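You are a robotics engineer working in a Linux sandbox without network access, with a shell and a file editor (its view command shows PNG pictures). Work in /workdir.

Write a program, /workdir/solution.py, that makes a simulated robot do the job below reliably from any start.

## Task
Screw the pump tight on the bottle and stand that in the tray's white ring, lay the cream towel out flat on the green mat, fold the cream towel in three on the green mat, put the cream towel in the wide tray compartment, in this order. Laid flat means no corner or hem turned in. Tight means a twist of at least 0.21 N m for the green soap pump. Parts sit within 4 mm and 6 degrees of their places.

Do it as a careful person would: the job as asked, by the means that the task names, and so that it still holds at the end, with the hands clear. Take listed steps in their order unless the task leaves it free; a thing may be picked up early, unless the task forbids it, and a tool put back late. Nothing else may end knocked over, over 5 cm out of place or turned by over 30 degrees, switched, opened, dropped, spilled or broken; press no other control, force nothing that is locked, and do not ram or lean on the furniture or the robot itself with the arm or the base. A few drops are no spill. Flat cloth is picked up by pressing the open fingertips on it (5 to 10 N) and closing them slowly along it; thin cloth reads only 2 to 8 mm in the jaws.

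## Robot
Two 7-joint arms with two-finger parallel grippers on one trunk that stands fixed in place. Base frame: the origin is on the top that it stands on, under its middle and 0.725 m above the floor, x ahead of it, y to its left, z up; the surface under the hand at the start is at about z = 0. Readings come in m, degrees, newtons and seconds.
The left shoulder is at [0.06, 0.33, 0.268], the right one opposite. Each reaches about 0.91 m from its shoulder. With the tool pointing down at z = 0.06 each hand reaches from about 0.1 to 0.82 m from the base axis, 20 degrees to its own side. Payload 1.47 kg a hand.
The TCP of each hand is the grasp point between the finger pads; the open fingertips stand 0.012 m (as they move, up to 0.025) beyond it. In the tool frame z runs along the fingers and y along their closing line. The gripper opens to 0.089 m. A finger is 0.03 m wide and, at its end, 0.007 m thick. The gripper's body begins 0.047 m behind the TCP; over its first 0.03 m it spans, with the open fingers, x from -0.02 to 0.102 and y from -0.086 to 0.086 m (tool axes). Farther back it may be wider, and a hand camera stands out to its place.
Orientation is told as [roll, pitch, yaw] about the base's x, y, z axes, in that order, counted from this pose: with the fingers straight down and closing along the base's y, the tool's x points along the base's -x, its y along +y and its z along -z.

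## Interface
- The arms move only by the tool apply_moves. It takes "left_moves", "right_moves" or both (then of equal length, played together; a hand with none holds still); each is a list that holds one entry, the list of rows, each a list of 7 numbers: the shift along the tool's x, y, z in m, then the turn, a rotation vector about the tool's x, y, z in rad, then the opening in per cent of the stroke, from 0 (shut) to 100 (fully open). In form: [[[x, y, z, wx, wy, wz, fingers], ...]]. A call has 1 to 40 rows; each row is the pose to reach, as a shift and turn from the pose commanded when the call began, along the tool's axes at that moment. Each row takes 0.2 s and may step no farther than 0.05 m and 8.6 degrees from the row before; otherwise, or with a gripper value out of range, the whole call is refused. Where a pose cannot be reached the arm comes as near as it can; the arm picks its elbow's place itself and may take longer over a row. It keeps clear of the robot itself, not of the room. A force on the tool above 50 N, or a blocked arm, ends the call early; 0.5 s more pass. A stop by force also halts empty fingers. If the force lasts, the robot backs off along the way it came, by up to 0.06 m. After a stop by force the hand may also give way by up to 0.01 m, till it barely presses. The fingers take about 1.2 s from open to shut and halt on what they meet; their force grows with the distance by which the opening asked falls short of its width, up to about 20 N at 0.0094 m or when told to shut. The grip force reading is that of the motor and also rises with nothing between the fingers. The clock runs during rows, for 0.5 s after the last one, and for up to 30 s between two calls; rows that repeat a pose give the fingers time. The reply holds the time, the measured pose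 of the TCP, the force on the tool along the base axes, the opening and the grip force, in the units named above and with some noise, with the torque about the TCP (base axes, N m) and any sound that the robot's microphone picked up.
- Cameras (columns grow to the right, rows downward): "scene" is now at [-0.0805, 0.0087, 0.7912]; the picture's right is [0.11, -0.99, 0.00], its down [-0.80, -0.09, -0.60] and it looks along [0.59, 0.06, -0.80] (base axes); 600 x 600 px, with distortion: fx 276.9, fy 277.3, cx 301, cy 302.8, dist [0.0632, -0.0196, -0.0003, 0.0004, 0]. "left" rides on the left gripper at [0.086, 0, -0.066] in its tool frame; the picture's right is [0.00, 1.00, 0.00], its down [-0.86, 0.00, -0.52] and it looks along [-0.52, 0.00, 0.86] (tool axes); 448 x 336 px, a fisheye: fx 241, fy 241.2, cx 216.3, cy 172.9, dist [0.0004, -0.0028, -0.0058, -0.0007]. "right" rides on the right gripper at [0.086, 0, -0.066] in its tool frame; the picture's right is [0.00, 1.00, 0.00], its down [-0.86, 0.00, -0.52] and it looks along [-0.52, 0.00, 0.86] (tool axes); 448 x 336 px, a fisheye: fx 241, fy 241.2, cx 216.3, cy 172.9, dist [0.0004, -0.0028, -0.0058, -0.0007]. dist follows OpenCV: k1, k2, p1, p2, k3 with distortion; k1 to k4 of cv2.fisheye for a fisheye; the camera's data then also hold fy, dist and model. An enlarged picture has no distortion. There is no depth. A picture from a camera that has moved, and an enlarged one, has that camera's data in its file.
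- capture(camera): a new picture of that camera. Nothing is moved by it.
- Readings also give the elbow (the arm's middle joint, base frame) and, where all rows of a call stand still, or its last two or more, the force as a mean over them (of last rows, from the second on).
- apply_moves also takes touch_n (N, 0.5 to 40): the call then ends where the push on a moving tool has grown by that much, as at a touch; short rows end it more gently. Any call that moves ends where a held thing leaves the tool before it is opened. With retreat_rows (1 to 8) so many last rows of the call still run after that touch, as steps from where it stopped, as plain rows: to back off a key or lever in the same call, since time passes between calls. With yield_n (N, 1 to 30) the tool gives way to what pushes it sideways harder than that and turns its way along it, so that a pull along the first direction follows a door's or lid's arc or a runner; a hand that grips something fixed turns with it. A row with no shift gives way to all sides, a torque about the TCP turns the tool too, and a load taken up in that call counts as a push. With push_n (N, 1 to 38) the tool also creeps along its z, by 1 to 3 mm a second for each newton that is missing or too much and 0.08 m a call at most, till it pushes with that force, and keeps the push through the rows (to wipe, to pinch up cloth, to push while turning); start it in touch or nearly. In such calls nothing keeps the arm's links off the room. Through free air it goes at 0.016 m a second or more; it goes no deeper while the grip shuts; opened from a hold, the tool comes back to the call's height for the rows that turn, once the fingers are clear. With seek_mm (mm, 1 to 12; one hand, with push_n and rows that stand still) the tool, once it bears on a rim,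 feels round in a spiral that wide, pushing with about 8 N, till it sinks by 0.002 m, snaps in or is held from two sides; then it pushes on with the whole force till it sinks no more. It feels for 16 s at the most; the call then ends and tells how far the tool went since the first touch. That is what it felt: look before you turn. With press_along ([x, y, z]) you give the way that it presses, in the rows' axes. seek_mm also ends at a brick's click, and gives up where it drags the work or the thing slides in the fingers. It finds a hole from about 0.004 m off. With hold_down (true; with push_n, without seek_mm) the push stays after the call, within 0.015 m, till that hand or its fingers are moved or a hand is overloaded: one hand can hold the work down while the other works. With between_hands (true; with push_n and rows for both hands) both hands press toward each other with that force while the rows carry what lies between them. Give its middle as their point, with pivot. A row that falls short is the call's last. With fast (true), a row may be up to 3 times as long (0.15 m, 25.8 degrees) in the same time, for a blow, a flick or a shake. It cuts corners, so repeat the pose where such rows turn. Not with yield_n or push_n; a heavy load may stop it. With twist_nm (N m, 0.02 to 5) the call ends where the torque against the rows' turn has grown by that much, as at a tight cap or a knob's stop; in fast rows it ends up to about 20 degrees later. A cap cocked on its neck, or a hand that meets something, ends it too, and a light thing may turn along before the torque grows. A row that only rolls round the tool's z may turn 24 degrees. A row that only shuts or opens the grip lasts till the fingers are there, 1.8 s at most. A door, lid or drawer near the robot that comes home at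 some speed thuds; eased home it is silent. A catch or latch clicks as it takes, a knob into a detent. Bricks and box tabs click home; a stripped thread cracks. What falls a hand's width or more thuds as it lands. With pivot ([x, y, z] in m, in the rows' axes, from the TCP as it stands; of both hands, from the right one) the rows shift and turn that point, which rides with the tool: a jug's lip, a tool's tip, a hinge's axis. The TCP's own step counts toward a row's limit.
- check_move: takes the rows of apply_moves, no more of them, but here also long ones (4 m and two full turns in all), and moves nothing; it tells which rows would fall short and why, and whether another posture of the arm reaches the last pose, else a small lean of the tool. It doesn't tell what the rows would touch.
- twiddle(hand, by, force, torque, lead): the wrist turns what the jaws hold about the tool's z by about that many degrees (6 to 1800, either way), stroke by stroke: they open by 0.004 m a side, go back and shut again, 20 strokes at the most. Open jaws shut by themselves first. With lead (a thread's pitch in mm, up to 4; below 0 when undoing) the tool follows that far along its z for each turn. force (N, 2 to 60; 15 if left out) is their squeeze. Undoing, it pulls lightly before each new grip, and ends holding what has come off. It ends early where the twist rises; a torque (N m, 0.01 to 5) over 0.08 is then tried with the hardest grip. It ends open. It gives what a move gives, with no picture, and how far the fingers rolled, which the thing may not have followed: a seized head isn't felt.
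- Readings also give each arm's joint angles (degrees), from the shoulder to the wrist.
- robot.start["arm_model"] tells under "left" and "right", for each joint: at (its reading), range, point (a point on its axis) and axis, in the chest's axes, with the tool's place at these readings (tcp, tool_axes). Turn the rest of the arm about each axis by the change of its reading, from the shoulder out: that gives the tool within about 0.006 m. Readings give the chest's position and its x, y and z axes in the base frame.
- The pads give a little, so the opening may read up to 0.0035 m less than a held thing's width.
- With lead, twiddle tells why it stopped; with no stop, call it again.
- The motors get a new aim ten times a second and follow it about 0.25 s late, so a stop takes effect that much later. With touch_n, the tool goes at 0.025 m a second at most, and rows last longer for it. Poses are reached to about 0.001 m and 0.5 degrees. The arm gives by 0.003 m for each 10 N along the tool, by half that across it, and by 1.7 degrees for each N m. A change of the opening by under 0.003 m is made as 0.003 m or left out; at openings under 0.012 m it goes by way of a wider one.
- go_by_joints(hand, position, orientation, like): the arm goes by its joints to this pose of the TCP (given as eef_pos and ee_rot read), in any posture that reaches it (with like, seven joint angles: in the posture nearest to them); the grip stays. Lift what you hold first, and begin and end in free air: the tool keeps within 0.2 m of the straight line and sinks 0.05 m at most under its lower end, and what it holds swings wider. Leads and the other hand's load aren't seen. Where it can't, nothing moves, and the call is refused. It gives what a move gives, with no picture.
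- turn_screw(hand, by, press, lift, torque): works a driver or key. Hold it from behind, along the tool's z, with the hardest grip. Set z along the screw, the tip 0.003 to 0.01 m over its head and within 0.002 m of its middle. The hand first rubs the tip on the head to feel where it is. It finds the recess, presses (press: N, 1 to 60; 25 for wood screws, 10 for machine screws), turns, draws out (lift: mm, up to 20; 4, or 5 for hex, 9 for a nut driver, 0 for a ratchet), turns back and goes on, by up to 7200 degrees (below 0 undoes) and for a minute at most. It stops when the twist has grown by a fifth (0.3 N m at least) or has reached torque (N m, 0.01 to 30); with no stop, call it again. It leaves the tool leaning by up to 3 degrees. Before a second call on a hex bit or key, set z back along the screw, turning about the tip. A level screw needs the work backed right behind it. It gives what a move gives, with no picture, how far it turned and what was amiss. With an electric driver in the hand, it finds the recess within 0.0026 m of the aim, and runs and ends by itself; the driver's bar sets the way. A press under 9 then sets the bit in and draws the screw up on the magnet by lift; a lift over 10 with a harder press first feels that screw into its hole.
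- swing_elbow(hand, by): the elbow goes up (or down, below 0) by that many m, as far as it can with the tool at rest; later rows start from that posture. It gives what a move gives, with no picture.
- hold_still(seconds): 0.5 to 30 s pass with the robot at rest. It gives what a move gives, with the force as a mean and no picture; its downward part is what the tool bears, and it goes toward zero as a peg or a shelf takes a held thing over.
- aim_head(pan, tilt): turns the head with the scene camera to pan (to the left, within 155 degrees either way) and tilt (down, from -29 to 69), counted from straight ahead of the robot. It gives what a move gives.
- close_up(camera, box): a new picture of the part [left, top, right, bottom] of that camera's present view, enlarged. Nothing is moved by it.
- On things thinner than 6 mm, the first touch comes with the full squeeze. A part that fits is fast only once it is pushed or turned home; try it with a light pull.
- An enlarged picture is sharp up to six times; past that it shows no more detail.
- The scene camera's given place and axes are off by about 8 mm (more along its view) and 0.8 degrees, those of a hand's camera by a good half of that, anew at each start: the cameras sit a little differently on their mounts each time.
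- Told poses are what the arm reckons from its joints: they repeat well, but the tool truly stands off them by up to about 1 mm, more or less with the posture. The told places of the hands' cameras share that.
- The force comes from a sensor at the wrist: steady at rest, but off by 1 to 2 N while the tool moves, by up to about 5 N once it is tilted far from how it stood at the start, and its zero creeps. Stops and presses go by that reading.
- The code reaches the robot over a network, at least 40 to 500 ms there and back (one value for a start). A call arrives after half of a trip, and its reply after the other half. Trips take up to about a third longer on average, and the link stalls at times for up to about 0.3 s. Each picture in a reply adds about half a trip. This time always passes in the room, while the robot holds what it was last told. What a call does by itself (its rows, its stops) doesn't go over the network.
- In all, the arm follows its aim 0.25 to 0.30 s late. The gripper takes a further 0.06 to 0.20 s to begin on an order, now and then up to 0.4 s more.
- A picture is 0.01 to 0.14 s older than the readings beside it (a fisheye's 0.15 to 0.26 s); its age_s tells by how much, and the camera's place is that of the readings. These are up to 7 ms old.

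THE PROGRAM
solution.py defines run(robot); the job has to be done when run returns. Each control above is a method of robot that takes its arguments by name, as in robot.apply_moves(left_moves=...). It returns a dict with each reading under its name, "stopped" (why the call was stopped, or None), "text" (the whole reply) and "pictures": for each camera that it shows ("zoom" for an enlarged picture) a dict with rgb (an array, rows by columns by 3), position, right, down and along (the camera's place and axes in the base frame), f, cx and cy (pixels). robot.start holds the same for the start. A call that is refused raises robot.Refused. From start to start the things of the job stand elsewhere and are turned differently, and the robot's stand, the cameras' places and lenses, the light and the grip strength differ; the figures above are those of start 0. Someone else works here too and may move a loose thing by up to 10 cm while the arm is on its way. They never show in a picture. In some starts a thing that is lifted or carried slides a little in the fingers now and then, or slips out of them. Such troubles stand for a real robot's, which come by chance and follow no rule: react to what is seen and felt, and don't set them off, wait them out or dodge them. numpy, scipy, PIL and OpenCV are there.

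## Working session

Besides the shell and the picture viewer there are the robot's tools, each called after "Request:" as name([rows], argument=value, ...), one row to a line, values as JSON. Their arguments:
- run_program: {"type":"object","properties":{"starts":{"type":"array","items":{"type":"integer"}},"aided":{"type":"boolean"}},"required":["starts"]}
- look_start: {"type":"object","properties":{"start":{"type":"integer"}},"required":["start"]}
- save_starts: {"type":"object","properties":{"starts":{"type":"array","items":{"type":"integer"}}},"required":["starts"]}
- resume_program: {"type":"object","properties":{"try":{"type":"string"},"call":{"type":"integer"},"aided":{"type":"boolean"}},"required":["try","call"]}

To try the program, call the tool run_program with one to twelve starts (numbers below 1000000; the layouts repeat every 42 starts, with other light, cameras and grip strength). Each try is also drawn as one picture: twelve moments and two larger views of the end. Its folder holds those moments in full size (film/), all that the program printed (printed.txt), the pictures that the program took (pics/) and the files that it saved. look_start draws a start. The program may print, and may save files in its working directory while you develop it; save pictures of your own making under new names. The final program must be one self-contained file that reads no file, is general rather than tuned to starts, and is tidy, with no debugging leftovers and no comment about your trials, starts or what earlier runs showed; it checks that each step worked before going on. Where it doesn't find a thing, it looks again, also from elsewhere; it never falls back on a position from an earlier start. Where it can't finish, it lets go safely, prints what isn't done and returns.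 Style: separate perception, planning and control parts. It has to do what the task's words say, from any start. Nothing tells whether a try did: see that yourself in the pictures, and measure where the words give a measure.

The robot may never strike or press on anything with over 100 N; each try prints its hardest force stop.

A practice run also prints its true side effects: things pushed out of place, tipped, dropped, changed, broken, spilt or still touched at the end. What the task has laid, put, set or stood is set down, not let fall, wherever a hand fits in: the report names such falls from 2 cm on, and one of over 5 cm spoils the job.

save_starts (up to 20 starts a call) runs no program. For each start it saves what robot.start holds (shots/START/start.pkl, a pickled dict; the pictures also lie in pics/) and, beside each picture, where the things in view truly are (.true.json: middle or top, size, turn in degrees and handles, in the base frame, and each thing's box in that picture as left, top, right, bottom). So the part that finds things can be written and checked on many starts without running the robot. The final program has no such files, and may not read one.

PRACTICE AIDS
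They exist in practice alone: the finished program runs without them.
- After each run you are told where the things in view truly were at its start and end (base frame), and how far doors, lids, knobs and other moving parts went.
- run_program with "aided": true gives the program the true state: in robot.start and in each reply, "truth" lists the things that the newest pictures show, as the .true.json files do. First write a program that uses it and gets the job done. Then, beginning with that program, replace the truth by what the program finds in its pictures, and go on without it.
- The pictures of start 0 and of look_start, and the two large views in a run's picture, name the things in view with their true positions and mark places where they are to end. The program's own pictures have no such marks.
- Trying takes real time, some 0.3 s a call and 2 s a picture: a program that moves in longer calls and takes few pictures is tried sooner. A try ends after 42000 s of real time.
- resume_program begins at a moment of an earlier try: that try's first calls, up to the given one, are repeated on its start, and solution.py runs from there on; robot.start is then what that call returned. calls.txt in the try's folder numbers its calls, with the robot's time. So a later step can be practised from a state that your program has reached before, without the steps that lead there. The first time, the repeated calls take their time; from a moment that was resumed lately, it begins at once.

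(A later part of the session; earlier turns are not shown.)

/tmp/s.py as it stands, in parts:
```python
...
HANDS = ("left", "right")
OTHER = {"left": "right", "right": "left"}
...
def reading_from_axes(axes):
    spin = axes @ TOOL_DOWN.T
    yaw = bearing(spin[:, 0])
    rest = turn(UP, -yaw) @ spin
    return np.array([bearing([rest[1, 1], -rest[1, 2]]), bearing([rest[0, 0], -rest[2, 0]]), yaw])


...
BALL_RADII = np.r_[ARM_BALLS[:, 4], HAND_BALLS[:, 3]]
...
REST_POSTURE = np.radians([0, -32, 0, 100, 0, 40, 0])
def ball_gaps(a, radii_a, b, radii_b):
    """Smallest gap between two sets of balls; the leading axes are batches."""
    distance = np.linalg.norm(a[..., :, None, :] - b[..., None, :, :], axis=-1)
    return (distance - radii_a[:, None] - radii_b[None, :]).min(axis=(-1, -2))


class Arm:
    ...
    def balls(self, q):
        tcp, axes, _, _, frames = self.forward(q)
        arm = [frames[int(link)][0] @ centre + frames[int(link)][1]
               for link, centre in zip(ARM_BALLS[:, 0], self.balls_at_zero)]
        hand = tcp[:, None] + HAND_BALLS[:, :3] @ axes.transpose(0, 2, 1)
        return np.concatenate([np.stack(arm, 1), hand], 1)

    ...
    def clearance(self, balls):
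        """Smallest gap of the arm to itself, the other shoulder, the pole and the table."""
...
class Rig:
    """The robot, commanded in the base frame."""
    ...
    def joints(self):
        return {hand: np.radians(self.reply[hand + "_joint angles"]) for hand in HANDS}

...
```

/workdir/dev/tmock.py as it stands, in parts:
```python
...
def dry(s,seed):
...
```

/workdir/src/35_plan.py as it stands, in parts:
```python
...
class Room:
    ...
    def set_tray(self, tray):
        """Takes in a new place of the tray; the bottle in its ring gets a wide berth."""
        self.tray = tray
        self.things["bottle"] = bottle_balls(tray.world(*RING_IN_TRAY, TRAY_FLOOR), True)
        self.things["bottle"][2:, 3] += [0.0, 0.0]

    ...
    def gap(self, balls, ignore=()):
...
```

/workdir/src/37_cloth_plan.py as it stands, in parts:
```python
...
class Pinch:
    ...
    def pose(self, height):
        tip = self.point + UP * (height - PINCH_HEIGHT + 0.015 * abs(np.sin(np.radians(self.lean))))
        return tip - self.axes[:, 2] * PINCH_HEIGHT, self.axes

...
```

```bash
cd /workdir && grep -n "0.006, 0.018" src/35_plan.py && sed -n 1,60p src/30_arm.py && grep -n -A22 "def balls" src/30_arm.py; grep -n "33\.\|F=\[[^]]*[23][0-9]\.[0-9]" runs/025_start167/log.txt | grep -v "g=0.0[0-9]*/33" | tail -5 | cut -c1-220
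```

```text
17:        self.things["bottle"][2:, 3] += [0.006, 0.018]
# ---------------------------------------------------------------- planning: the arms

# Balls that cover the right arm: (link, x, y, z, radius), from the shoulder with all joints at zero.
ARM_BALLS = np.array([
    (0, 0, 0, -0.235, 0.060), (0, 0, 0, -0.160, 0.052), (1, 0, 0, -0.080, 0.052), (1, 0, 0, 0.000, 0.058),
    (2, 0, 0.085, 0.000, 0.055), (2, 0, 0.080, 0.105, 0.052), (2, 0, 0, 0.130, 0.055), (2, 0, 0, 0.210, 0.050),
    (3, 0.045, 0, 0.285, 0.062), (4, 0.050, -0.085, 0.293, 0.052), (4, -0.010, -0.075, 0.385, 0.050),
    (4, -0.025, 0, 0.420, 0.050), (4, -0.025, 0, 0.490, 0.046), (5, -0.025, -0.050, 0.555, 0.042),
    (5, -0.025, -0.055, 0.635, 0.044), (6, -0.025, 0.010, 0.635, 0.048), (6, -0.101, 0, 0.635, 0.048),
    (6, -0.101, 0, 0.705, 0.044)])
# Balls that cover a gripper and its camera: (x, y, z, radius) in the tool frame.
HAND_BALLS = np.array([
    (0, 0, -0.125, 0.040), (0, 0, -0.075, 0.030), (0.048, 0, -0.095, 0.022), (0.084, 0, -0.073, 0.024),
    (0, 0.050, -0.062, 0.022), (0, -0.050, -0.062, 0.022), (0, 0.025, -0.020, 0.017), (0, -0.025, -0.020, 0.017)])
BALL_RADII = np.r_[ARM_BALLS[:, 4], HAND_BALLS[:, 3]]
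KEPT_RADII = BALL_RADII + 0.017 * (np.arange(len(BALL_RADII)) < 4)          # as the other arm has to keep off them
FIRST_HAND_BALL = len(ARM_BALLS)
FIRST_WRIST_BALL = FIRST_HAND_BALL - 4
FIRST_ELBOW_BALL = 8
# The head's pole with its bracket: (x, y, z, radius).
POLE_BALLS = np.array([(0, 0, 0.03, 0.045), (0, 0, 0.09, 0.04), (0.04, 0, 0.125, 0.026)]
                      + [(-0.01 - 0.17 * z, 0, z, 0.028) for z in np.arange(0.18, 0.7, 0.05)]
                      + [(-0.13, 0, 0.78, 0.09)])
SHOULDER_SWEEP = 0.155          # the room that an arm needs about its shoulder to swing freely
READY_POSTURE = np.radians([0, -32, 0, 118, 0, 94, 0])
REST_POSTURE = np.radians([0, -32, 0, 100, 0, 40, 0])


def ball_gaps(a, radii_a, b, radii_b):
    """Smallest gap between two sets of balls; the leading axes are batches."""
    distance = np.linalg.norm(a[..., :, None, :] - b[..., None, :, :], axis=-1)
    return (distance - radii_a[:, None] - radii_b[None, :]).min(axis=(-1, -2))


class Arm:
    """Kinematics of one arm. Every method works on a batch of joint vectors."""

    def __init__(self, start, hand):
        model = start["arm_model"][hand]
        chest, origin = np.array(start["chest axes"]).T, np.array(start["chest position"])
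        self.hand = hand
        self.limits = np.radians(model["range"])
        self.balls_at_zero = np.zeros((len(ARM_BALLS), 3))
        self._describe(np.array(model["point"]) @ chest.T + origin, np.array(model["axis"]) @ chest.T,
                       chest @ model["tcp"] + origin, chest @ np.array(model["tool_axes"]).T)
        tcp, axes, points, directions, _ = self.forward(-np.radians([model["at"]]))
        self._describe(points[0], directions[0], tcp[0], axes[0])
        self.shoulder = self.points[0]
        self.balls_at_zero = self.shoulder + ARM_BALLS[:, 1:4] * [1, -SIDE[hand], 1]

    def _describe(self, points, directions, tcp, axes):
        self.points, self.directions, self.tcp = points, unit(directions), tcp
        self.axes = Rotation.from_matrix(axes).as_matrix()
        self.cross = np.array([np.cross(np.eye(3), d) for d in self.directions])

    def forward(self, q):
        """TCP, tool axes, joint points, joint axes and the frames of the links."""
        rotation, shift = np.tile(np.eye(3), (len(q), 1, 1)), np.zeros((len(q), 3))
        points, directions, frames = [], [], []
        for i, k in enumerate(self.cross):
69:    def balls(self, q):
70-        tcp, axes, _, _, frames = self.forward(q)
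71-        arm = [frames[int(link)][0] @ centre + frames[int(link)][1]
72-               for link, centre in zip(ARM_BALLS[:, 0], self.balls_at_zero)]
73-        hand = tcp[:, None] + HAND_BALLS[:, :3] @ axes.transpose(0, 2, 1)
74-        return np.concatenate([np.stack(arm, 1), hand], 1)
75-
76-    def solve(self, q, position, axes, rounds):
77-        """Least joint motion from q towards a pose; gives the joints and the miss that is left."""
78-        for _ in range(rounds):
79-            tcp, now, points, directions, _ = self.forward(q)
80-            spin = Rotation.from_matrix(axes @ now.transpose(0, 2, 1)).as_rotvec()
81-            error = np.concatenate([position - tcp, 0.25 * spin], 1)
82-            jacobian = np.concatenate([np.cross(directions, tcp[:, None] - points), 0.25 * directions], 2)
83-            gram = jacobian.transpose(0, 2, 1) @ jacobian + 2e-4 * np.eye(6)
84-            change = (jacobian @ np.linalg.solve(gram, error[..., None]))[..., 0]
85-            q = q + change / np.maximum(1.0, np.abs(change).max(1, keepdims=True) / 0.5)
86-        return q, np.linalg.norm(error, axis=1)
87-
88-    def postures(self, positions, axes):
89-        """Postures with the elbow swung variously for each pose, and the pose that each belongs to."""
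90-        swings = np.radians([-100, -70, -40, -15, 15, 40, 70, 100])
91-        owner = np.repeat(np.arange(len(positions)), len(swings))
365:#202 go_by  t=433.0/2222 r p=[0.0879,-0.1927,0.1247] r=[0.1,-24.9,-90.5] F=[0.7,-0.5,1.2] T=[0.17,0.09,-0.05] g=0.0447/0.0
398:#219 go_by  t=474.0/2866 r p=[0.3849,-0.1346,0.3728] r=[4.4,25.1,-133.0] F=[0.0,-0.2,0.6] T=[0.01,0.03,-0.02] g=0.0441/0.1
454:#247 apply {'touch_n': 3} t=533.1/3093 r p=[0.0882,-0.2047,0.0313] r=[0.0,-24.7,-161.7] F=[0.7,-0.9,3.0] T=[0.13,-0.01,-0.05] g=0.0363/0.2
460:#251 apply  t=550.8/3273 l p=[0.2947,-0.0002,0.0531] r=[-1.8,19.5,16.4] F=[-8.7,-3.7,33.6] T=[0.65,-2.91,-0.34] g=0.004/7.4
462:#252 apply  t=553.2/3299 l p=[0.296,-0.0002,0.0531] r=[-2.1,19.1,16.5] F=[-6.3,-3.8,32.4] T=[0.64,-2.94,-0.33] g=0.0225/0.0
```

```bash
cd /workdir && cat dev/off.py | head -20 | cut -c1-200; sed -i 's/\[0.006, 0.018\]/[0.0, 0.0]/' src/35_plan.py && dev/tm.sh 0 17 24 27 36; sed -i 's/\[2:, 3\] += \[0.0, 0.0\]/[2:, 3] += [0.006, 0.018]/' src/35_plan.py; grep -n "\[2:, 3\]" src/35_plan.py
```

```text
# offline helper: loads the library
import glob,pickle,json,sys
src=''.join(open(f).read() for f in sorted(glob.glob('/workdir/src/[0-8]*.py')))
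exec(compile(src,'lib','exec'),globals())
np.set_printoptions(precision=4,suppress=True,linewidth=200)
def load(s):
    st=pickle.load(open(f'/workdir/shots/{s}/start.pkl','rb')); T={}
    for f in sorted(glob.glob(f'/workdir/shots/{s}/pics/*.true.json')):
        d=json.load(open(f))
        for t in (d if isinstance(d,list) else d.get('things',d.get('truth',[]))): T[t['name']]=t
    return st,T
def true_room(T):
    room=Room()
    room.mat=Box(T['green mat']['top'],T['green mat']['yaw'],T['green mat']['size'])
    t=T['washstand tray']; room.tray=Box(t['centre'],t['yaw'],t['size'][:2])
    if 'ribbed bottle' in T:
        c=T['ribbed bottle']['centre']; room.things['bottle']=np.array([[c[0],c[1],z,r] for z,r in((0.025,0.028),(0.055,0.028),(0.085,0.018))])
    return room
def why(arm,room,q):
    b=arm.balls(q); radii, elbow, wrist, hand = BALL_RADII, FIRST_ELBOW_BALL, FIRST_WRIST_BALL, FIRST_HAND_BALL
17 t=309 cpu=9.0 slideTrue 11 prep8s c11.4 SLID[0.036 0.001] c4.0 trail-l M84 L(48>84 m8.6) L(83>84 m7.8 off24 tr13 cl189) NOFOLD L(80>84 m5.6 off24 tr13 cl189) fold267 fold87 stow stowed
24 t=277 cpu=8.4 slideTrue 0 prep12s c2.9 SLID[ 0.036 -0.005] c1.8 trail-l M90 L(121>90 m7.8) L(81>90 m9.5 off9 tr24 cl221) fold269 fold89 stow stowed
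27 t=269 cpu=9.1 slideTrue 22 prep8s c4.7 SLID[0.036 0.005] c1.8 trail-r M90 L(124>60 m7.6) L(57>90 m2.7 off9 tr24 cl216) fold270 fold90 stow stowed
36 t=327 cpu=13.9 slideTrue -22 prep8s c11.1 SLID[0.035 0.008] c1.9 trail-r M90 trail-l M90 L(59>90 m6.5) L(94>90 m6.7 off9 tr16 cl216) fold271 fold91 stow stowed
17:        self.things["bottle"][2:, 3] += [0.006, 0.018]
```

```bash
cd /workdir && sed -n 1,75p src/22_pump_see.py; grep -n -A12 "def upright_pump" src/50_pump.py; grep "LEAVE leave_in_ring" -A1 runs/025_start1{67,43}/log.txt | cut -c1-250; sed -n 100,121p src/30_arm.py
```

```text
# ---------------------------------------------------------------- perception: the pump, the bottle and the ring

def hoop(radius, height, out=0.0):
    angles = np.linspace(0, 2 * np.pi, 24, endpoint=False)
    return np.column_stack([out + radius * np.cos(angles), radius * np.sin(angles), np.full(24, height)])


# The pump's parts as convex shapes, green or not, from the collar's middle: x along the nozzle, z up the stem.
PUMP_PARTS = [(np.vstack([hoop(*h) for h in part]), green) for part, green in (
    ([(0.0147, -0.0086), (0.0147, 0.0061), (0.0122, 0.0086)], 1),
    ([(0.0147, 0.0061)], 1),
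    ([(0.0089, 0.0086), (0.0089, 0.0117)], 0),
    ([(0.0066, 0.0244), (0.0066, 0.0335)], 1),
    ([(0.0086, 0.0325), (0.0086, 0.0386), (0.0061, 0.0411), (0.003, 0.0345, 0.0295), (0.003, 0.0386, 0.0295)], 1))]
PUMP_GREEN_MIDDLE = np.array([0.003, 0.0, 0.013])
COLLAR_RADIUS = 0.0145
BOTTLE_RADIUS = 0.025
NECK_HEIGHT = 0.091
# White circles: radius, how far beside it the white has ended, and height over the floor that they stand on.
NECK_CIRCLES = [(0.011, 0.0022, NECK_HEIGHT), (0.013, 0.003, 0.0745)]
BOTTLE_CIRCLES = NECK_CIRCLES + [(0.0205, 0.005, 0.004)]
RING_CIRCLE = (0.029, 0.0045, 0.007)
RING_IN_TRAY = np.array([-0.0925, -0.0695])
DIVIDER_IN_TRAY = -0.0575
COMPARTMENT_IN_TRAY = np.array([0.035, 0.0])
COMPARTMENT_SIZE = np.array([0.178, 0.306])


class Pump:
    """The middle of the pump's collar, and its axes: nozzle, side, stem."""

    def __init__(self, collar, axes, match=0.0):
        self.collar, self.axes, self.match = collar, axes, match
        self.nozzle, self.stem = axes[:, 0], axes[:, 2]
        self.upright = self.stem[2] > 0.7

    def moved(self, change, frame):
        return Pump(self.collar + frame @ change[:3], Rotation.from_rotvec(frame @ change[3:], degrees=True).as_matrix() @ self.axes)


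class PumpView:
    """Matches the pump's shape to the green and to the edges in a picture."""

    def __init__(self, picture):
        self.picture = picture
        colours = cv2.GaussianBlur(picture.rgb.astype(np.float32), (0, 0), 1.2)
        hues, kind = picture.hues(colours), picture.surfaces(colours)
        neutral = colours / np.exp([picture.cast[0], 0.0, picture.cast[1]])
        green = neutral[..., 1] > 1.55 * neutral[..., ::2].max(-1) + 2
        ground = np.isin(kind, (TABLE, TRAY)) | ((colours.max(-1) > 16) & (hues[..., 0] > 0.1))
        self.evidence = np.select([green, ground, kind == MAT], [1.0, -1.0, -0.4], -0.1).astype(np.float32)
        self.green = max(green.sum(), 1)
        slopes = np.stack(np.gradient(np.log(colours + 5), axis=(1, 0)), -1)
        size = np.sqrt(np.sum(slopes ** 2, (2, 3)))
        slopes /= (np.maximum(ndimage.maximum_filter(size, 5), 0.04))[..., None, None]
        u, v = slopes[..., 0], slopes[..., 1]
        self.edges = cv2.GaussianBlur(np.stack([(u * u - v * v).sum(-1), 2 * (u * v).sum(-1)], -1), (0, 0), 2.5)

    def match(self, pump):
        """How well the green fills the pump's shape, and how well edges follow the outlines of its parts."""
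        shape, lines = np.zeros(self.evidence.shape, np.uint8), []
        for part, green in PUMP_PARTS:
            outline = np.clip(self.picture.project(pump.collar + part @ pump.axes.T), -2e3, 2e3)
            hull = cv2.convexHull(np.round(outline * 16).astype(np.int32))
            cv2.fillConvexPoly(shape, hull, green, shift=4)
            lines.append(np.stack([hull[:, 0], np.roll(hull[:, 0], -1, 0)], 1) / 16)
        start, end = np.concatenate(lines).astype(np.float32).transpose(1, 0, 2)
        du, dv = (end - start).T
        length, points = np.hypot(du, dv) + 1e-6, start + (end - start) * np.float32([0.1, 0.3, 0.5, 0.7, 0.9])[:, None, None]
        seen = cv2.remap(self.edges, points[..., 0], points[..., 1], cv2.INTER_LINEAR).mean(0)
        along = np.sum((seen[:, 0] * (dv * dv - du * du) - seen[:, 1] * 2 * du * dv) / length) / length.sum()
        return cv2.mean(self.evidence, shape)[0] * cv2.countNonZero(shape) / self.green, along

    def find(self, spot, floor, with_bottle):
        """The pump that is seen towards a spot: lying on the floor, or upright on the bottle."""
261:    def upright_pump(views, collar):
262-        guesses = [Pump(collar, turn(UP, yaw)) for yaw in range(0, 360, 15)]
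263-        return fit_pump(views, max(guesses, key=lambda pump: sum(view.match(pump)[0] for view in views)), UPRIGHT_SPREAD)
264-
265-    def take_from_above(self, hand, pump):
266-        """Brings the open fingers down round the collar."""
267-        rig = self.rig
268-        plan = rig.begin(hand, self.planner.one(hand, screw_scripts(pump), rig.joints(), ignore=["bottle"]))
269-        del self.room.things["bottle"]
270-        (grip, axes), views = plan.poses[1], []
271-        for height in (0.1, 0.035):
272-            rig.carry(hand, (grip + UP * height, axes), step=0.025, rest=1)
273-            views.append(self.eyes.pump_view(hand, pump))
runs/025_start167/log.txt:LEAVE leave_in_ring None
runs/025_start167/log.txt-    TRUE collar [0.396 0.001 0.093] stem [0. 0. 1.] tilt 0 yaw 180.0 | bottle [0.396, 0.001, 0.051] 0 -44.0
--
runs/025_start143/log.txt:LEAVE leave_in_ring None
runs/025_start143/log.txt-    TRUE collar [ 0.429 -0.049  0.093] stem [0. 0. 1.] tilt 0 yaw 79.0 | bottle [0.429, -0.049, 0.051] 0 -101.0
                      2.3 - 1.5 * far, 0 * far, 1.3 + 0 * far, -sense * wrap(roll, 2 * np.pi)], 1)
        q, miss = self.solve(q, positions, axes, 24)
        q = wrap(q, 2 * np.pi)
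        good = (miss < 1e-3) & (self.room_in_joints(q) > 0.03) & (np.abs(q[:, 4]) < 2.6)
        return q[good], owner[good]

    def room_in_joints(self, q):
        room = np.minimum(q - self.limits[:, 0], self.limits[:, 1] - q)
        return np.minimum(room.min(1), q[:, 3] - 0.12)

    def clearance(self, balls):
        """Smallest gap of the arm to itself, the other shoulder, the pole and the table."""
        radii, elbow, wrist, hand = BALL_RADII, FIRST_ELBOW_BALL, FIRST_WRIST_BALL, FIRST_HAND_BALL
        gaps = [ball_gaps(balls[:, wrist:], radii[wrist:], balls[:, :elbow], radii[:elbow]),
                ball_gaps(balls[:, hand:], radii[hand:], balls[:, elbow:wrist + 2], radii[elbow:wrist + 2]) + 0.01,
                ball_gaps(balls[:, wrist:], radii[wrist:], self.shoulder[None] * [1, -1, 1], np.array([SHOULDER_SWEEP])),
                ball_gaps(balls[:, 4:], radii[4:], POLE_BALLS[:, :3], POLE_BALLS[:, 3]),
                (balls[:, 4:hand, 2] - radii[4:hand]).min(1) - 0.01,
                (balls[:, hand:-2, 2] - radii[hand:-2]).min(1) + 0.005]
        return np.min(gaps, axis=0)
```

```bash
cd /workdir && cat > /tmp/t24.py <<'E'
import sys; sys.argv=['x','0']
exec(open('/workdir/dev/tmock.py').read().split("if __name__")[0])
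rb=Rig.rest_both
def rb2(self):
    q=self.joints(); P={h:self.pose(h) for h in HANDS}
    try: rb(self)
    except Failure:
        for tag,q,P in (('before',q,P),('after',self.joints(),{h:self.pose(h) for h in HANDS})):
            for h in HANDS:
                pl=self.planner; arm=pl.arms[h]; b=arm.balls(np.linspace(q[h],REST_POSTURE,12)); ob=pl.arms[OTHER[h]].balls(q[OTHER[h]][None])[0]
                print(tag,h,P[h][0],reading_from_axes(P[h][1]).round(),np.degrees(q[h]).round(),'\n  self',arm.clearance(b).round(3),'\n  room',pl.room.gap(b).round(3),'\n  other',ball_gaps(b,BALL_RADII,ob,BALL_RADII).round(3))
        raise
Rig.rest_both=rb2
dry(24,0)
E
python3 /tmp/t24.py
```

```text
before left [0.3268 0.036  0.1222] [ 48. -17. 160.] [-59.  41.  85. 143.  13.  41.   5.] 
  self [0.066 0.066 0.066 0.066 0.066 0.066 0.066 0.066 0.066 0.066 0.066 0.066] 
  room [ 0.014 -0.007 -0.024 -0.034 -0.044 -0.015 -0.032 -0.016  0.073  0.114  0.091  0.069] 
  other [0.018 0.038 0.05  0.048 0.044 0.044 0.049 0.058 0.062 0.068 0.073 0.08 ]
before right [0.1487 0.0383 0.1222] [ 48. -17. 160.] [-69. -44. 127.  96.  31. 110.  58.] 
  self [0.029 0.063 0.066 0.066 0.066 0.066 0.066 0.066 0.066 0.066 0.066 0.066] 
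  room [0.126 0.108 0.098 0.093 0.084 0.077 0.071 0.067 0.065 0.065 0.066 0.069] 
  other [0.018 0.006 0.011 0.032 0.055 0.126 0.208 0.295 0.319 0.323 0.328 0.334]
after left [0.3954 0.2366 0.3438] [ 48. -17. 160.] [-92.  47. 107. 113.   5.  94.  14.] 
  self [0.066 0.066 0.066 0.066 0.066 0.066 0.066 0.066 0.066 0.066 0.066 0.066] 
  room [-0.025 -0.025 -0.047 -0.056 -0.063 -0.074 -0.048 -0.003  0.082  0.119  0.093  0.069] 
  other [0.462 0.462 0.449 0.437 0.425 0.415 0.405 0.396 0.389 0.384 0.381 0.38 ]
after right [ 0.496  -0.3303  0.7408] [   0.   72. -180.] [  0. -32.   0. 100.   0.  40.   0.] 
  self [0.066 0.066 0.066 0.066 0.066 0.066 0.066 0.066 0.066 0.066 0.066 0.066] 
  room [0.069 0.069 0.069 0.069 0.069 0.069 0.069 0.069 0.069 0.069 0.069 0.069] 
  other [0.462 0.462 0.462 0.462 0.462 0.462 0.462 0.462 0.462 0.462 0.462 0.462]
24 t=210 cpu=8.1 slideTrue 0 prep11s c2.9 SLID[ 0.036 -0.005] c1.8 trail-l M90 L(121>90 m7.1) L(81>90 m9.3 off9 tr24 cl221) fold269 FAIL the arms can't be taken out of the way
```

```bash
cd /workdir && sed -n '/^def ring_grip/,$p' src/36_pump_plan.py; sed -n '/^def ring_scripts/,/^def /p' src/36_pump_plan.py; sed -n 1,135p src/50_pump.py
```

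```text
def ring_grip(planner, hand, pose, pump, ring, now):
    """The grip on the collar, leaning no more than need be, from which the ring is best reached."""
    options = [(-np.inf, pose)]
    for lean in (0, -22, 22, -40, 40):
        spin = turn(pose[1][:, 1], lean)
        grip = pump.collar + spin @ (pose[0] - pump.collar), spin @ pose[1]
        plans = planner.one(hand, ring_scripts(Held(grip, pump), ring), {**now, OTHER[hand]: REST_POSTURE})
        if plans and (lean == 0 or planner.one(hand, [[pose, grip]], now, from_here=True)):
            options.append((plans[0].merit - abs(lean) / 30, grip))
    return max(options, key=lambda option: option[0])[1]


def next_probe(misses, spread):
    """The level offset at which a hole most likely lies, after misses (offset, how far off it must have been)."""
    grid = np.stack(np.meshgrid(*[np.linspace(-3.5, 3.5, 43) * spread] * 2), -1).reshape(-1, 2)
    odds = np.exp(-np.sum(grid ** 2, 1) / (2 * spread ** 2))
    for offset, capture in misses:
        odds *= 1 - 0.93 * np.exp(-(np.sum((grid - offset[:2]) ** 2, 1) / capture ** 2) ** 2)
    return at_height(grid[ndimage.gaussian_filter(odds.reshape(43, 43), 2.0).argmax()], 0.0)


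def ring_scripts(held, ring):
    """Ways of carrying the bottle to where the camera sees the ring past it, and of lowering it into the ring."""
    return [[held.sighting(ring, 0.17, tool(yaw), CAMERA_IN_TOOL + [0, 0, 1])]
            + [held.upright(ring + UP * z, tool(yaw)) for z in (0.13, COLLAR_SEATED, 0.165)] for yaw in range(0, 360, 20)]


def ring_grip(planner, hand, pose, pump, ring, now):
# ---------------------------------------------------------------- the job: the pump and the bottle

SEATED_TWIST = 0.19
TIGHT_TWIST = 0.30
LEAST_TWIST = 0.24
# How far the pump may be off a guess: in the fingers, lying on a floor and standing upright.
IN_HAND_SPREAD = (0.0006, 0.004, 0.004, 5, 0.5, 8)
LYING_SPREAD = (0.005, 0.0005, 0.005, 1, 8, 12)
UPRIGHT_SPREAD = (0.005, 0.005, 0.005, 1, 1, 20)


class Dispenser:
    """Puts the pump into the bottle, screws it tight and stands the bottle in the ring."""

    def __init__(self, rig, eyes):
        self.rig, self.eyes, self.planner, self.room = rig, eyes, rig.planner, rig.planner.room
        self.joined = self.tight = self.confirmed = self.placed = False
        self.foot = self.ring = self.last_seen = self.held = None

    def run(self):
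        self.placed, self.last_seen, self.rig.tolerance = False, self.room.tray.centre, 0.0
        self.room.things.clear()
        for again in range(8):
            try:
                if again:
                    self.put_back()
                self.attempt()
                self.placed = True
                return
            except Mishap as mishap:
                print("trying the pump again:", mishap)
        raise Failure("the pump could not be screwed on and stood in the ring")

    def undone(self):
        return ["screwing the pump tight"] * (not self.tight) + ["standing the bottle in the ring"] * (not self.placed)

    def put_back(self):
        """Frees the hands: the pump alone is laid in the tray, the bottle is stood where it stood."""
        rig = self.rig
        for hand in sorted(HANDS, key=rig.gap, reverse=True):
            if rig.holds(hand) and rig.holds(OTHER[hand]):
                self.withdraw(hand)
            elif not rig.holds(hand):
                rig.set_down(hand)
        for hand in filter(rig.holds, HANDS):
            rig.rest(OTHER[hand])
            position, axes = rig.pose(hand)
            if self.joined:
                self.room.things.clear()
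                by_body = rig.gap(hand) > 0.04
                offset = -UP * BODY_BELOW_COLLAR if by_body else position - self.held.pump((position, axes)).collar
                scripts = [[(self.foot + UP * height + turn(UP, yaw) @ offset, turn(UP, yaw) @ axes)
                            for height in (0.2, 0.15 if by_body else COLLAR_ON_THREAD + 0.015)] for yaw in range(0, 360, 20)]
            else:
                scripts = lay_down_scripts(self.held, self.eyes.free_spots(0.075))
            plan = rig.begin(hand, self.planner.one(hand, scripts, rig.joints()))
            rig.move(hand, plan.poses[1], step=0.02)
            self.last_seen = plan.poses[1][0]
            rig.set_down(hand)
        self.room.things.clear()

    def withdraw(self, hand):
        """Opens the fingers and draws them back from the bottle."""
        self.rig.set_fingers([hand], 70, 100)
        position, axes = self.rig.pose(hand)
        self.rig.move(hand, (position - axes[:, 2] * 0.1, axes), step=0.03)

    def attempt(self):
        self.find_ring()
        pump = self.eyes.search("pump", self.spots(self.last_seen), lambda h, spot: self.eyes.pump_near(h, spot, self.joined))
        self.joined |= pump.upright
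        if not self.joined:
            self.find_bottle()
        hand = self.pick(pump)
        if not self.joined:
            self.insert(hand)
        self.take_from_above(hand, self.hand_over(hand))
        if self.tight:
            self.rig.set_fingers([hand], 45, 0)
        else:
            self.tighten(hand)
            self.tight = True
        self.stand_in_ring(hand)

    def spots(self, first):
        tray = self.room.tray
        return [at_height(first, 0.0), *tray.world([0, 0, 0.12, -0.12], [0.15, -0.15, 0, 0]), self.room.mat.centre]

    def find_ring(self):
        spots = self.spots(self.room.tray.centre)
        self.ring = self.eyes.search("ring", spots, lambda hand, spot: self.eyes.ring_near(hand, spot, 0.16))
        self.room.tray = oriented_tray(self.room.tray, self.ring)

    def find_bottle(self):
        self.foot = self.eyes.search("bottle", self.spots(self.room.tray.centre), self.eyes.bottle_near)
        self.room.things["bottle"] = bottle_balls(self.foot)
        for hand in filter(self.rig.holds, HANDS):
            self.rig.rest(OTHER[hand])

    def pick_plans(self, hand, pump, ways):
        """Plans for taking the pump, and their worth with the insertion that is to follow."""
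        now = {hand: self.rig.joints()[hand], OTHER[hand]: REST_POSTURE}
        plans = self.planner.one(hand, [pick_script(pump, *way[:2]) for way in ways], now, [way[2] for way in ways])
        if not plans:
            return -np.inf, plans
        held = Held(plans[0].poses[2], pump)
        scripts = insertion_scripts(held, self.room.floor(pump.collar) if self.joined else self.foot)[0]
        onward = [self.planner.one(hand, scripts[::2], now, ignore=["bottle"]),
                  self.planner.one(hand, [[(self.ring + UP * 0.15, tool(yaw, lean))] for yaw in range(0, 360, 60)
                                          for lean in (0, 22)], now, ignore=["bottle"])]
        return plans[0].merit + sum(found[0].merit if found else -10 for found in onward), plans

    def pick(self, pump):
        """Takes the pump by its collar, from the side; gives the hand that holds it."""
        rig, eyes, ways = self.rig, self.eyes, pick_ways(pump)
        self.last_seen = pump.collar
        options = {hand: self.pick_plans(hand, pump, ways) for hand in HANDS}
        hand = max(HANDS, key=lambda h: options[h][0])
        rig.rest(OTHER[hand])
        rig.set_fingers([hand], 70)
        plan = rig.begin(hand, options[hand][1])
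        views = []
        for pose in plan.poses[:2]:
            rig.carry(hand, pose, step=0.025, rest=1)
            views.append(eyes.pump_view(hand, pump))
            seen = fit_pump(views, pump, UPRIGHT_SPREAD if pump.upright else LYING_SPREAD)
            if seen.match < 0.65:
                raise Mishap("the pump is no longer where it was seen")
            pump = seen
        script = pick_script(pump, *ways[plan.index][:2])
        rig.carry(hand, script[1], grip=60)
        rig.move(hand, script[2], step=0.008, touch_n=6)
        rig.set_fingers([hand], 0)
        self.held = Held(rig.pose(hand), pump)
        self.held.collar[1] = 0.0
```

```bash
cd /workdir && sed -n 135,322p src/50_pump.py; cat dev/pmock.py | cut -c1-240
```

```text
        self.held.collar[1] = 0.0
        if not 0.024 < rig.gap(hand) < 0.034:
            rig.set_fingers([hand], 70)
            raise Mishap("the fingers missed the collar")
        rig.carry(hand, script[3], step=0.025)
        if self.joined:
            rig.begin(hand, self.planner.one(hand, [[self.held.upright(at_height(pump.collar, 0.22), tool(yaw, -70))]
                                                    for yaw in range(0, 360, 20)], rig.joints()))
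        return hand

    def check_hold(self, hand):
        """Looks how the pump sits in the fingers; False if it has slid since it was last seen."""
        pose = self.rig.pose(hand)
        seen = known = self.held.pump(pose)
        view, closing = self.eyes.pump_view(hand, known), pose[1][:, 1]
        frame = np.column_stack([closing, np.cross(known.stem, closing), known.stem])
        for _ in range(2):
            seen = fit_pump([view], seen, IN_HAND_SPREAD, frame)
        if seen.match < 0.55 or not 0.024 < self.rig.gap(hand) < 0.031:
            raise Mishap("the pump has slipped")
        slide = frame.T @ (seen.collar - known.collar)
        tilt = np.degrees(np.arctan2(seen.stem @ frame[:, 1], seen.stem @ known.stem))
        firm = abs(tilt) < 2.5 and abs(slide[1]) < 0.002 and abs(slide[2]) < 0.005
        share, roll = 0.5 if firm else 1.0, turn(known.stem, bearing(known.axes.T @ seen.nozzle))
        self.held = Held(pose, Pump(known.collar + frame[:, 1:] @ slide[1:] * share, turn(closing, -tilt * share) @ roll @ known.axes))
        return firm

    def press(self, hand, axes, point, clearance=0.003, force=6.0):
        """Lifts the collar clear, brings it over a point and lowers it until it bears; gives where it is then."""
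        rig = self.rig
        position, now = rig.pose(hand)
        rise = max(point[2] + clearance - self.held.pump((position, now)).collar[2], 0.003)
        above = self.held.upright(point, axes)
        rig.move(hand, (position + UP * rise, now), (at_height(above[0], position[2] + rise), above[1]),
                 self.held.upright(point - UP * 0.016, axes), step=0.004, touch_n=force)
        if rig.lost_hold():
            raise Mishap("the pump has slipped")
        return self.held.pump(rig.pose(hand)).collar

    def aim_at_neck(self, hand):
        """Holds the pump over the neck, and makes sure that both are as they were seen; gives the plan."""
        rig = self.rig
        for _ in range(3):
            scripts, costs = insertion_scripts(self.held, self.foot)
            plan = rig.begin(hand, self.planner.one(hand, scripts, rig.joints(), costs, ignore=["bottle"]))
            rig.carry(hand, plan.poses[1], step=0.02, rest=2)
            if not self.check_hold(hand):
                scripts = [[rig.pose(hand)] + script[1:] for script in insertion_scripts(self.held, self.foot)[0]]
                if not self.planner.one(hand, [scripts[plan.index]], rig.joints(), from_here=True, ignore=["bottle"]):
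                    continue
                rig.carry(hand, scripts[plan.index][1], step=0.02, rest=2)
                self.check_hold(hand)
            foot, before = self.eyes.neck_near(hand, self.foot, BOTTLE_CIRCLES, 0.2), self.foot
            if self.confirmed or (foot is not None and np.linalg.norm(foot - before) < 0.005):
                self.confirmed = False
                return plan
            rig.carry(hand, plan.poses[0])
            self.find_bottle()
            self.confirmed = np.linalg.norm(self.foot - before) < 0.005
        raise Mishap("the bottle's neck is not to be seen under the pump")

    def seat(self, hand, axes):
        """With the tube in the neck, presses the collar down round about until it sinks onto the thread."""
        rim, misses = self.foot + UP * COLLAR_ON_RIM, []
        half_way = (COLLAR_ON_THREAD - COLLAR_ON_RIM) / 2
        for probe in range(1, 19):
            offset = self.press(hand, axes, rim + next_probe(misses, 0.0016)) - rim
            if offset[2] < half_way + 0.001 or probe % 6 == 0:
                self.rig.settle(hand)
                if not self.check_hold(hand):
                    misses = []
                    offset = self.press(hand, axes, self.held.pump(self.rig.pose(hand)).collar) - rim
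                height = self.held.pump(self.rig.pose(hand)).collar[2] - rim[2]
                if height < half_way:
                    return height > -0.013
            misses.append((offset, 0.001 if offset[2] < 0.005 else 0.003))
        return False

    def insert(self, hand):
        """Lowers the pump into the neck, presses its collar on the thread and starts it."""
        rig = self.rig
        for again in (True, True, False):
            plan = self.aim_at_neck(hand)
            axes = plan.poses[2][1]
            rig.carry(hand, self.held.upright(self.foot + UP * COLLAR_IN_SIGHT, axes), step=0.01)
            if (rig.move(hand, self.held.upright(self.foot + UP * (COLLAR_ON_RIM + 0.015), axes), step=0.005, touch_n=3.5)
                    and self.seat(hand, axes)):
                self.joined = True
                del self.room.things["bottle"]
                pump = self.held.pump(rig.pose(hand))
                rig.carry(hand, self.held.upright(pump.collar - UP * 0.0005, plan.poses[4][1]), step_angle=4)
                return
            position, now = rig.pose(hand)
            rig.carry(hand, (at_height(position, plan.poses[0][0][2]), now), step=0.015)
            if again:
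                self.find_bottle()
        raise Mishap("the pump does not go into the bottle")

    def hand_over(self, hand):
        """Lifts the bottle by the collar and gives its body to the other hand; gives the pump's place."""
        rig, holder = self.rig, OTHER[hand]
        plans = plan_handover(self.planner, hand, self.held, rig.pose(hand), rig.joints())
        if plans is None:
            raise Mishap("the hands can't meet at the bottle")
        mine, theirs = plans[0].poses, plans[1].poses
        self.last_seen = mine[2][0]
        rig.carry(hand, *mine[1:3], step=0.02, step_angle=6)
        rig.set_fingers([holder], 100)
        rig.begin(holder, [plans[1]])
        self.check_hold(hand)
        rig.carry(hand, self.held.upright(theirs[1][0] + theirs[1][1][:, 2] * 0.004 + UP * BODY_BELOW_COLLAR, mine[2][1]))
        rig.carry(holder, theirs[1], step=0.02)
        rig.set_fingers([holder], 70, 62, 0)
        if rig.gap(holder) < 0.04:
            self.joined = False
            self.room.things["bottle"] = bottle_balls(self.foot)
            rig.move(holder, theirs[0], grip=100)
            raise Mishap("the bottle did not come along")
        pump, (middle, axes) = self.held.pump(rig.pose(hand)), rig.pose(holder)
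        pump = Pump(pump.collar + axes[:, 1] * ((middle - pump.collar) @ axes[:, 1]), turn(UP, bearing(pump.nozzle)))
        rig.set_fingers([hand], 50, 100)
        rig.move(hand, mine[3], step=0.025)
        self.room.things["bottle"] = bottle_balls(pump.collar - UP * COLLAR_ON_THREAD, True)
        return pump

    @staticmethod
    def upright_pump(views, collar):
        guesses = [Pump(collar, turn(UP, yaw)) for yaw in range(0, 360, 15)]
        return fit_pump(views, max(guesses, key=lambda pump: sum(view.match(pump)[0] for view in views)), UPRIGHT_SPREAD)

    def take_from_above(self, hand, pump):
        """Brings the open fingers down round the collar."""
        rig = self.rig
        plan = rig.begin(hand, self.planner.one(hand, screw_scripts(pump), rig.joints(), ignore=["bottle"]))
        del self.room.things["bottle"]
        (grip, axes), views = plan.poses[1], []
        for height in (0.1, 0.035):
            rig.carry(hand, (grip + UP * height, axes), step=0.025, rest=1)
            views.append(self.eyes.pump_view(hand, pump))
        seen = self.upright_pump(views, pump.collar)
        if seen.match < 0.55:
            raise Mishap("the bottle has slipped")
        pump = Pump(seen.collar, turn(UP, bearing(seen.nozzle)))
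        rig.carry(hand, screw_scripts(pump)[plan.index][1], step=0.015)
        self.held = Held(rig.pose(hand), pump)

    def roll(self, hand, angle, step, pitch=THREAD_PITCH, **options):
        """Rolls the tool clockwise along the thread; gives the angle that it went."""
        rig, before = self.rig, self.rig.pose(hand)[1]
        count = int(np.ceil(abs(angle) / step))
        angles = angle * np.arange(1, count + 1) / count
        rig.send({hand: [[0, 0, float(pitch * a / 360), 0, 0, float(np.radians(a)), rig.grip[hand]] for a in angles]}, **options)
        went = bearing((before.T @ rig.pose(hand)[1])[:, 0])
        return angle / 2 + wrap(went - angle / 2)

    def twist(self, hand):
        """The twist between the hands, as both wrists feel it."""
        self.rig.wait(0.6)
        if self.rig.gap(hand) < 0.025 or self.rig.gap(OTHER[hand]) < 0.04:
            raise Mishap("the bottle has slipped")
        return (self.rig.torque(hand)[2] - self.rig.torque(OTHER[hand])[2]) / 2

    def tighten(self, hand):
        """Screws the collar down by half turns, and in small steps from where it seats; ends holding it."""
        rig, seated = self.rig, []
        for _ in range(7):
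            rig.wait(0.8)
            slack = (rig.torque(hand)[2] - rig.torque(OTHER[hand])[2]) / 2
            rig.set_fingers([hand], 45, 0)
            went = 0.0
            while went < 175:
                if not seated:
                    went += max(self.roll(hand, 180 - went, 8, twist_nm=0.15), 0.5)
                    if not rig.stopped():
                        break
                went += self.roll(hand, 4, 2)
                twist = self.twist(hand) - slack
                if seated or twist > SEATED_TWIST:
                    seated.append(twist)
                if sum(t > TIGHT_TWIST for t in seated) > 1 or (len(seated) > 7 and max(seated) > LEAST_TWIST):
                    return
                if len(seated) > 10:
                    raise Mishap("the fingers slip on the collar")
            rig.set_fingers([hand], 100)
            self.roll(hand, -180, 22, pitch=0.0)
        raise Mishap("the collar does not seat")

    def stand_in_ring(self, hand):
# dry run of the pump job on the kinematic mock: pmock.py tilt shift start...
exec(open('/workdir/dev/mock.py').read())
import time,warnings; warnings.filterwarnings('ignore')
def dry(s,tilt,shift):
    m,rig,eyes,cl,T=setup(s); room=rig.planner.room; room.things={}; rng=np.random.default_rng(s)
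    P=T['green soap pump']; a=heading(P['yaw']+90); a=a*np.sign(a@heading(T['washstand tray']['yaw']))
    W=dict(pump=Pump(np.array(P['centre'])+0.031*a,np.column_stack([np.cross(UP,a),UP,a]) ,0.9),foot=at_height(T['ribbed bottle']['centre'],0.005),by=None,holder=None,joined=False)
    if shift:
        comp=compartment(room.tray)
        for _ in range(200):
            d=at_height(rng.uniform(-0.1,0.1,2),0); k=rng.integers(2); p=W['pump'].collar+d*k; f=W['foot']+d*(1-k)
            if np.linalg.norm(d)<0.1 and room.tray.distance(f)<-0.035 and room.tray.distance(np.array([p+0.04*a,p-0.085*a])).max()<-0.02 and min(np.linalg.norm((p+t*a-f)[:2]) for t in(-0.08,-0.04,0,0.04))>0.06: break
        W['pump']=Pump(p,W['pump'].axes,0.9); W['foot']=f
    ring=room.tray.world(*RING_IN_TRAY,TRAY_FLOOR); real=m.apply_moves
    def pump():
        if W['by']: p=W['held'].pump(m.pose(W['by'])); W['pump']=Pump(p.collar,p.axes,0.9)
        return W['pump']
    def apply_moves(twist_nm=None,**k):
        pump(); r=real(**k)
        for h in HANDS:
            if h+'_moves' not in k: continue
            g=k[h+'_moves'][0][-1][6]; pos,ax=m.pose(h)
            if g>0 and W['by']==h:
                p=pump(); W['by']=None
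                if not W['holder'] and not W['joined']: W['pump']=Pump(at_height(p.collar,room.floor(p.collar)[2]+0.0145),p.axes,0.9)
            if g>0 and W['holder']==h: W['holder']=None
            if g==0:
                d=np.linalg.norm(pos-pump().collar)
                if W['by']==h or (d<0.03 and W['holder']!=h):
                    if W['by']!=h:
                        p=pump()
                        if not p.upright: p=Pump(p.collar,turn(ax[:,1],-tilt)@p.axes)
                        W['by']=h; W['held']=Held((pos,ax),p)
                    m.g[h]=0.029
                elif d<0.07: m.g[h]=0.047; W['holder']=h
        return m.reply(r['stopped'],r['text'])
    m.apply_moves=apply_moves
    globals()['fit_pump']=lambda *a,**k:pump()
    eyes.pump_view=lambda *a:None; eyes.ring_near=lambda *a:ring; eyes.neck_near=lambda *a,**k:W['foot']; eyes.pump_near=lambda *a:pump()
    def bottle_near(h,spot): return W['foot'] if eyes.visit(h,W['foot']+UP*NECK_HEIGHT,0.22) else None
    eyes.bottle_near=bottle_near
    eyes.picture=lambda *a:painted(m.start,room,[np.array(c)*[1,1,0] for c in Box(T['cream towel']['centre'],0,[0.22,0.22]).corners()])
    D=Dispenser(rig,eyes); D.upright_pump=lambda *a:pump()
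    def press(h,axes,point,clearance=0.003,force=6):
        z=W['foot'][2]+COLLAR_ON_THREAD if not D.tight else point[2] if force==3 else ring[2]+COLLAR_SEATED
        rig.carry(h,D.held.upright(at_height(point,z),axes)); W['joined']=True; return at_height(point,z)
    D.press=press
    def tighten(h): rig.set_fingers([h],45,0); D.roll(h,178,8,pitch=0); rig.set_fingers([h],100); D.roll(h,-178,8,pitch=0); rig.set_fingers([h],0); D.roll(h,rng.uniform(10,170),8,pitch=0)
    D.tighten=tighten
    out=[]; globals()['print']=lambda *a:out.append(a[-1]); t0=time.time()
    try: D.run(); res='ok'
    except Failure as e:
        import traceback; res='FAIL '+str(e)+' '+'>'.join(f.name for f in traceback.extract_tb(e.__traceback__)[2:])
    del globals()['print']
    print(s,res,f't={m.t:.0f} cpu={time.time()-t0:.0f}',[str(o)+':'+'>'.join(f.name for f in __import__('traceback').extract_tb(o.__traceback__)[2:-1]) for o in out][:3],m.short[:2],flush=True)
if __name__=='__main__':
    for s in sys.argv[3:]: dry(int(s),float(sys.argv[1]),int(sys.argv[2]))
```

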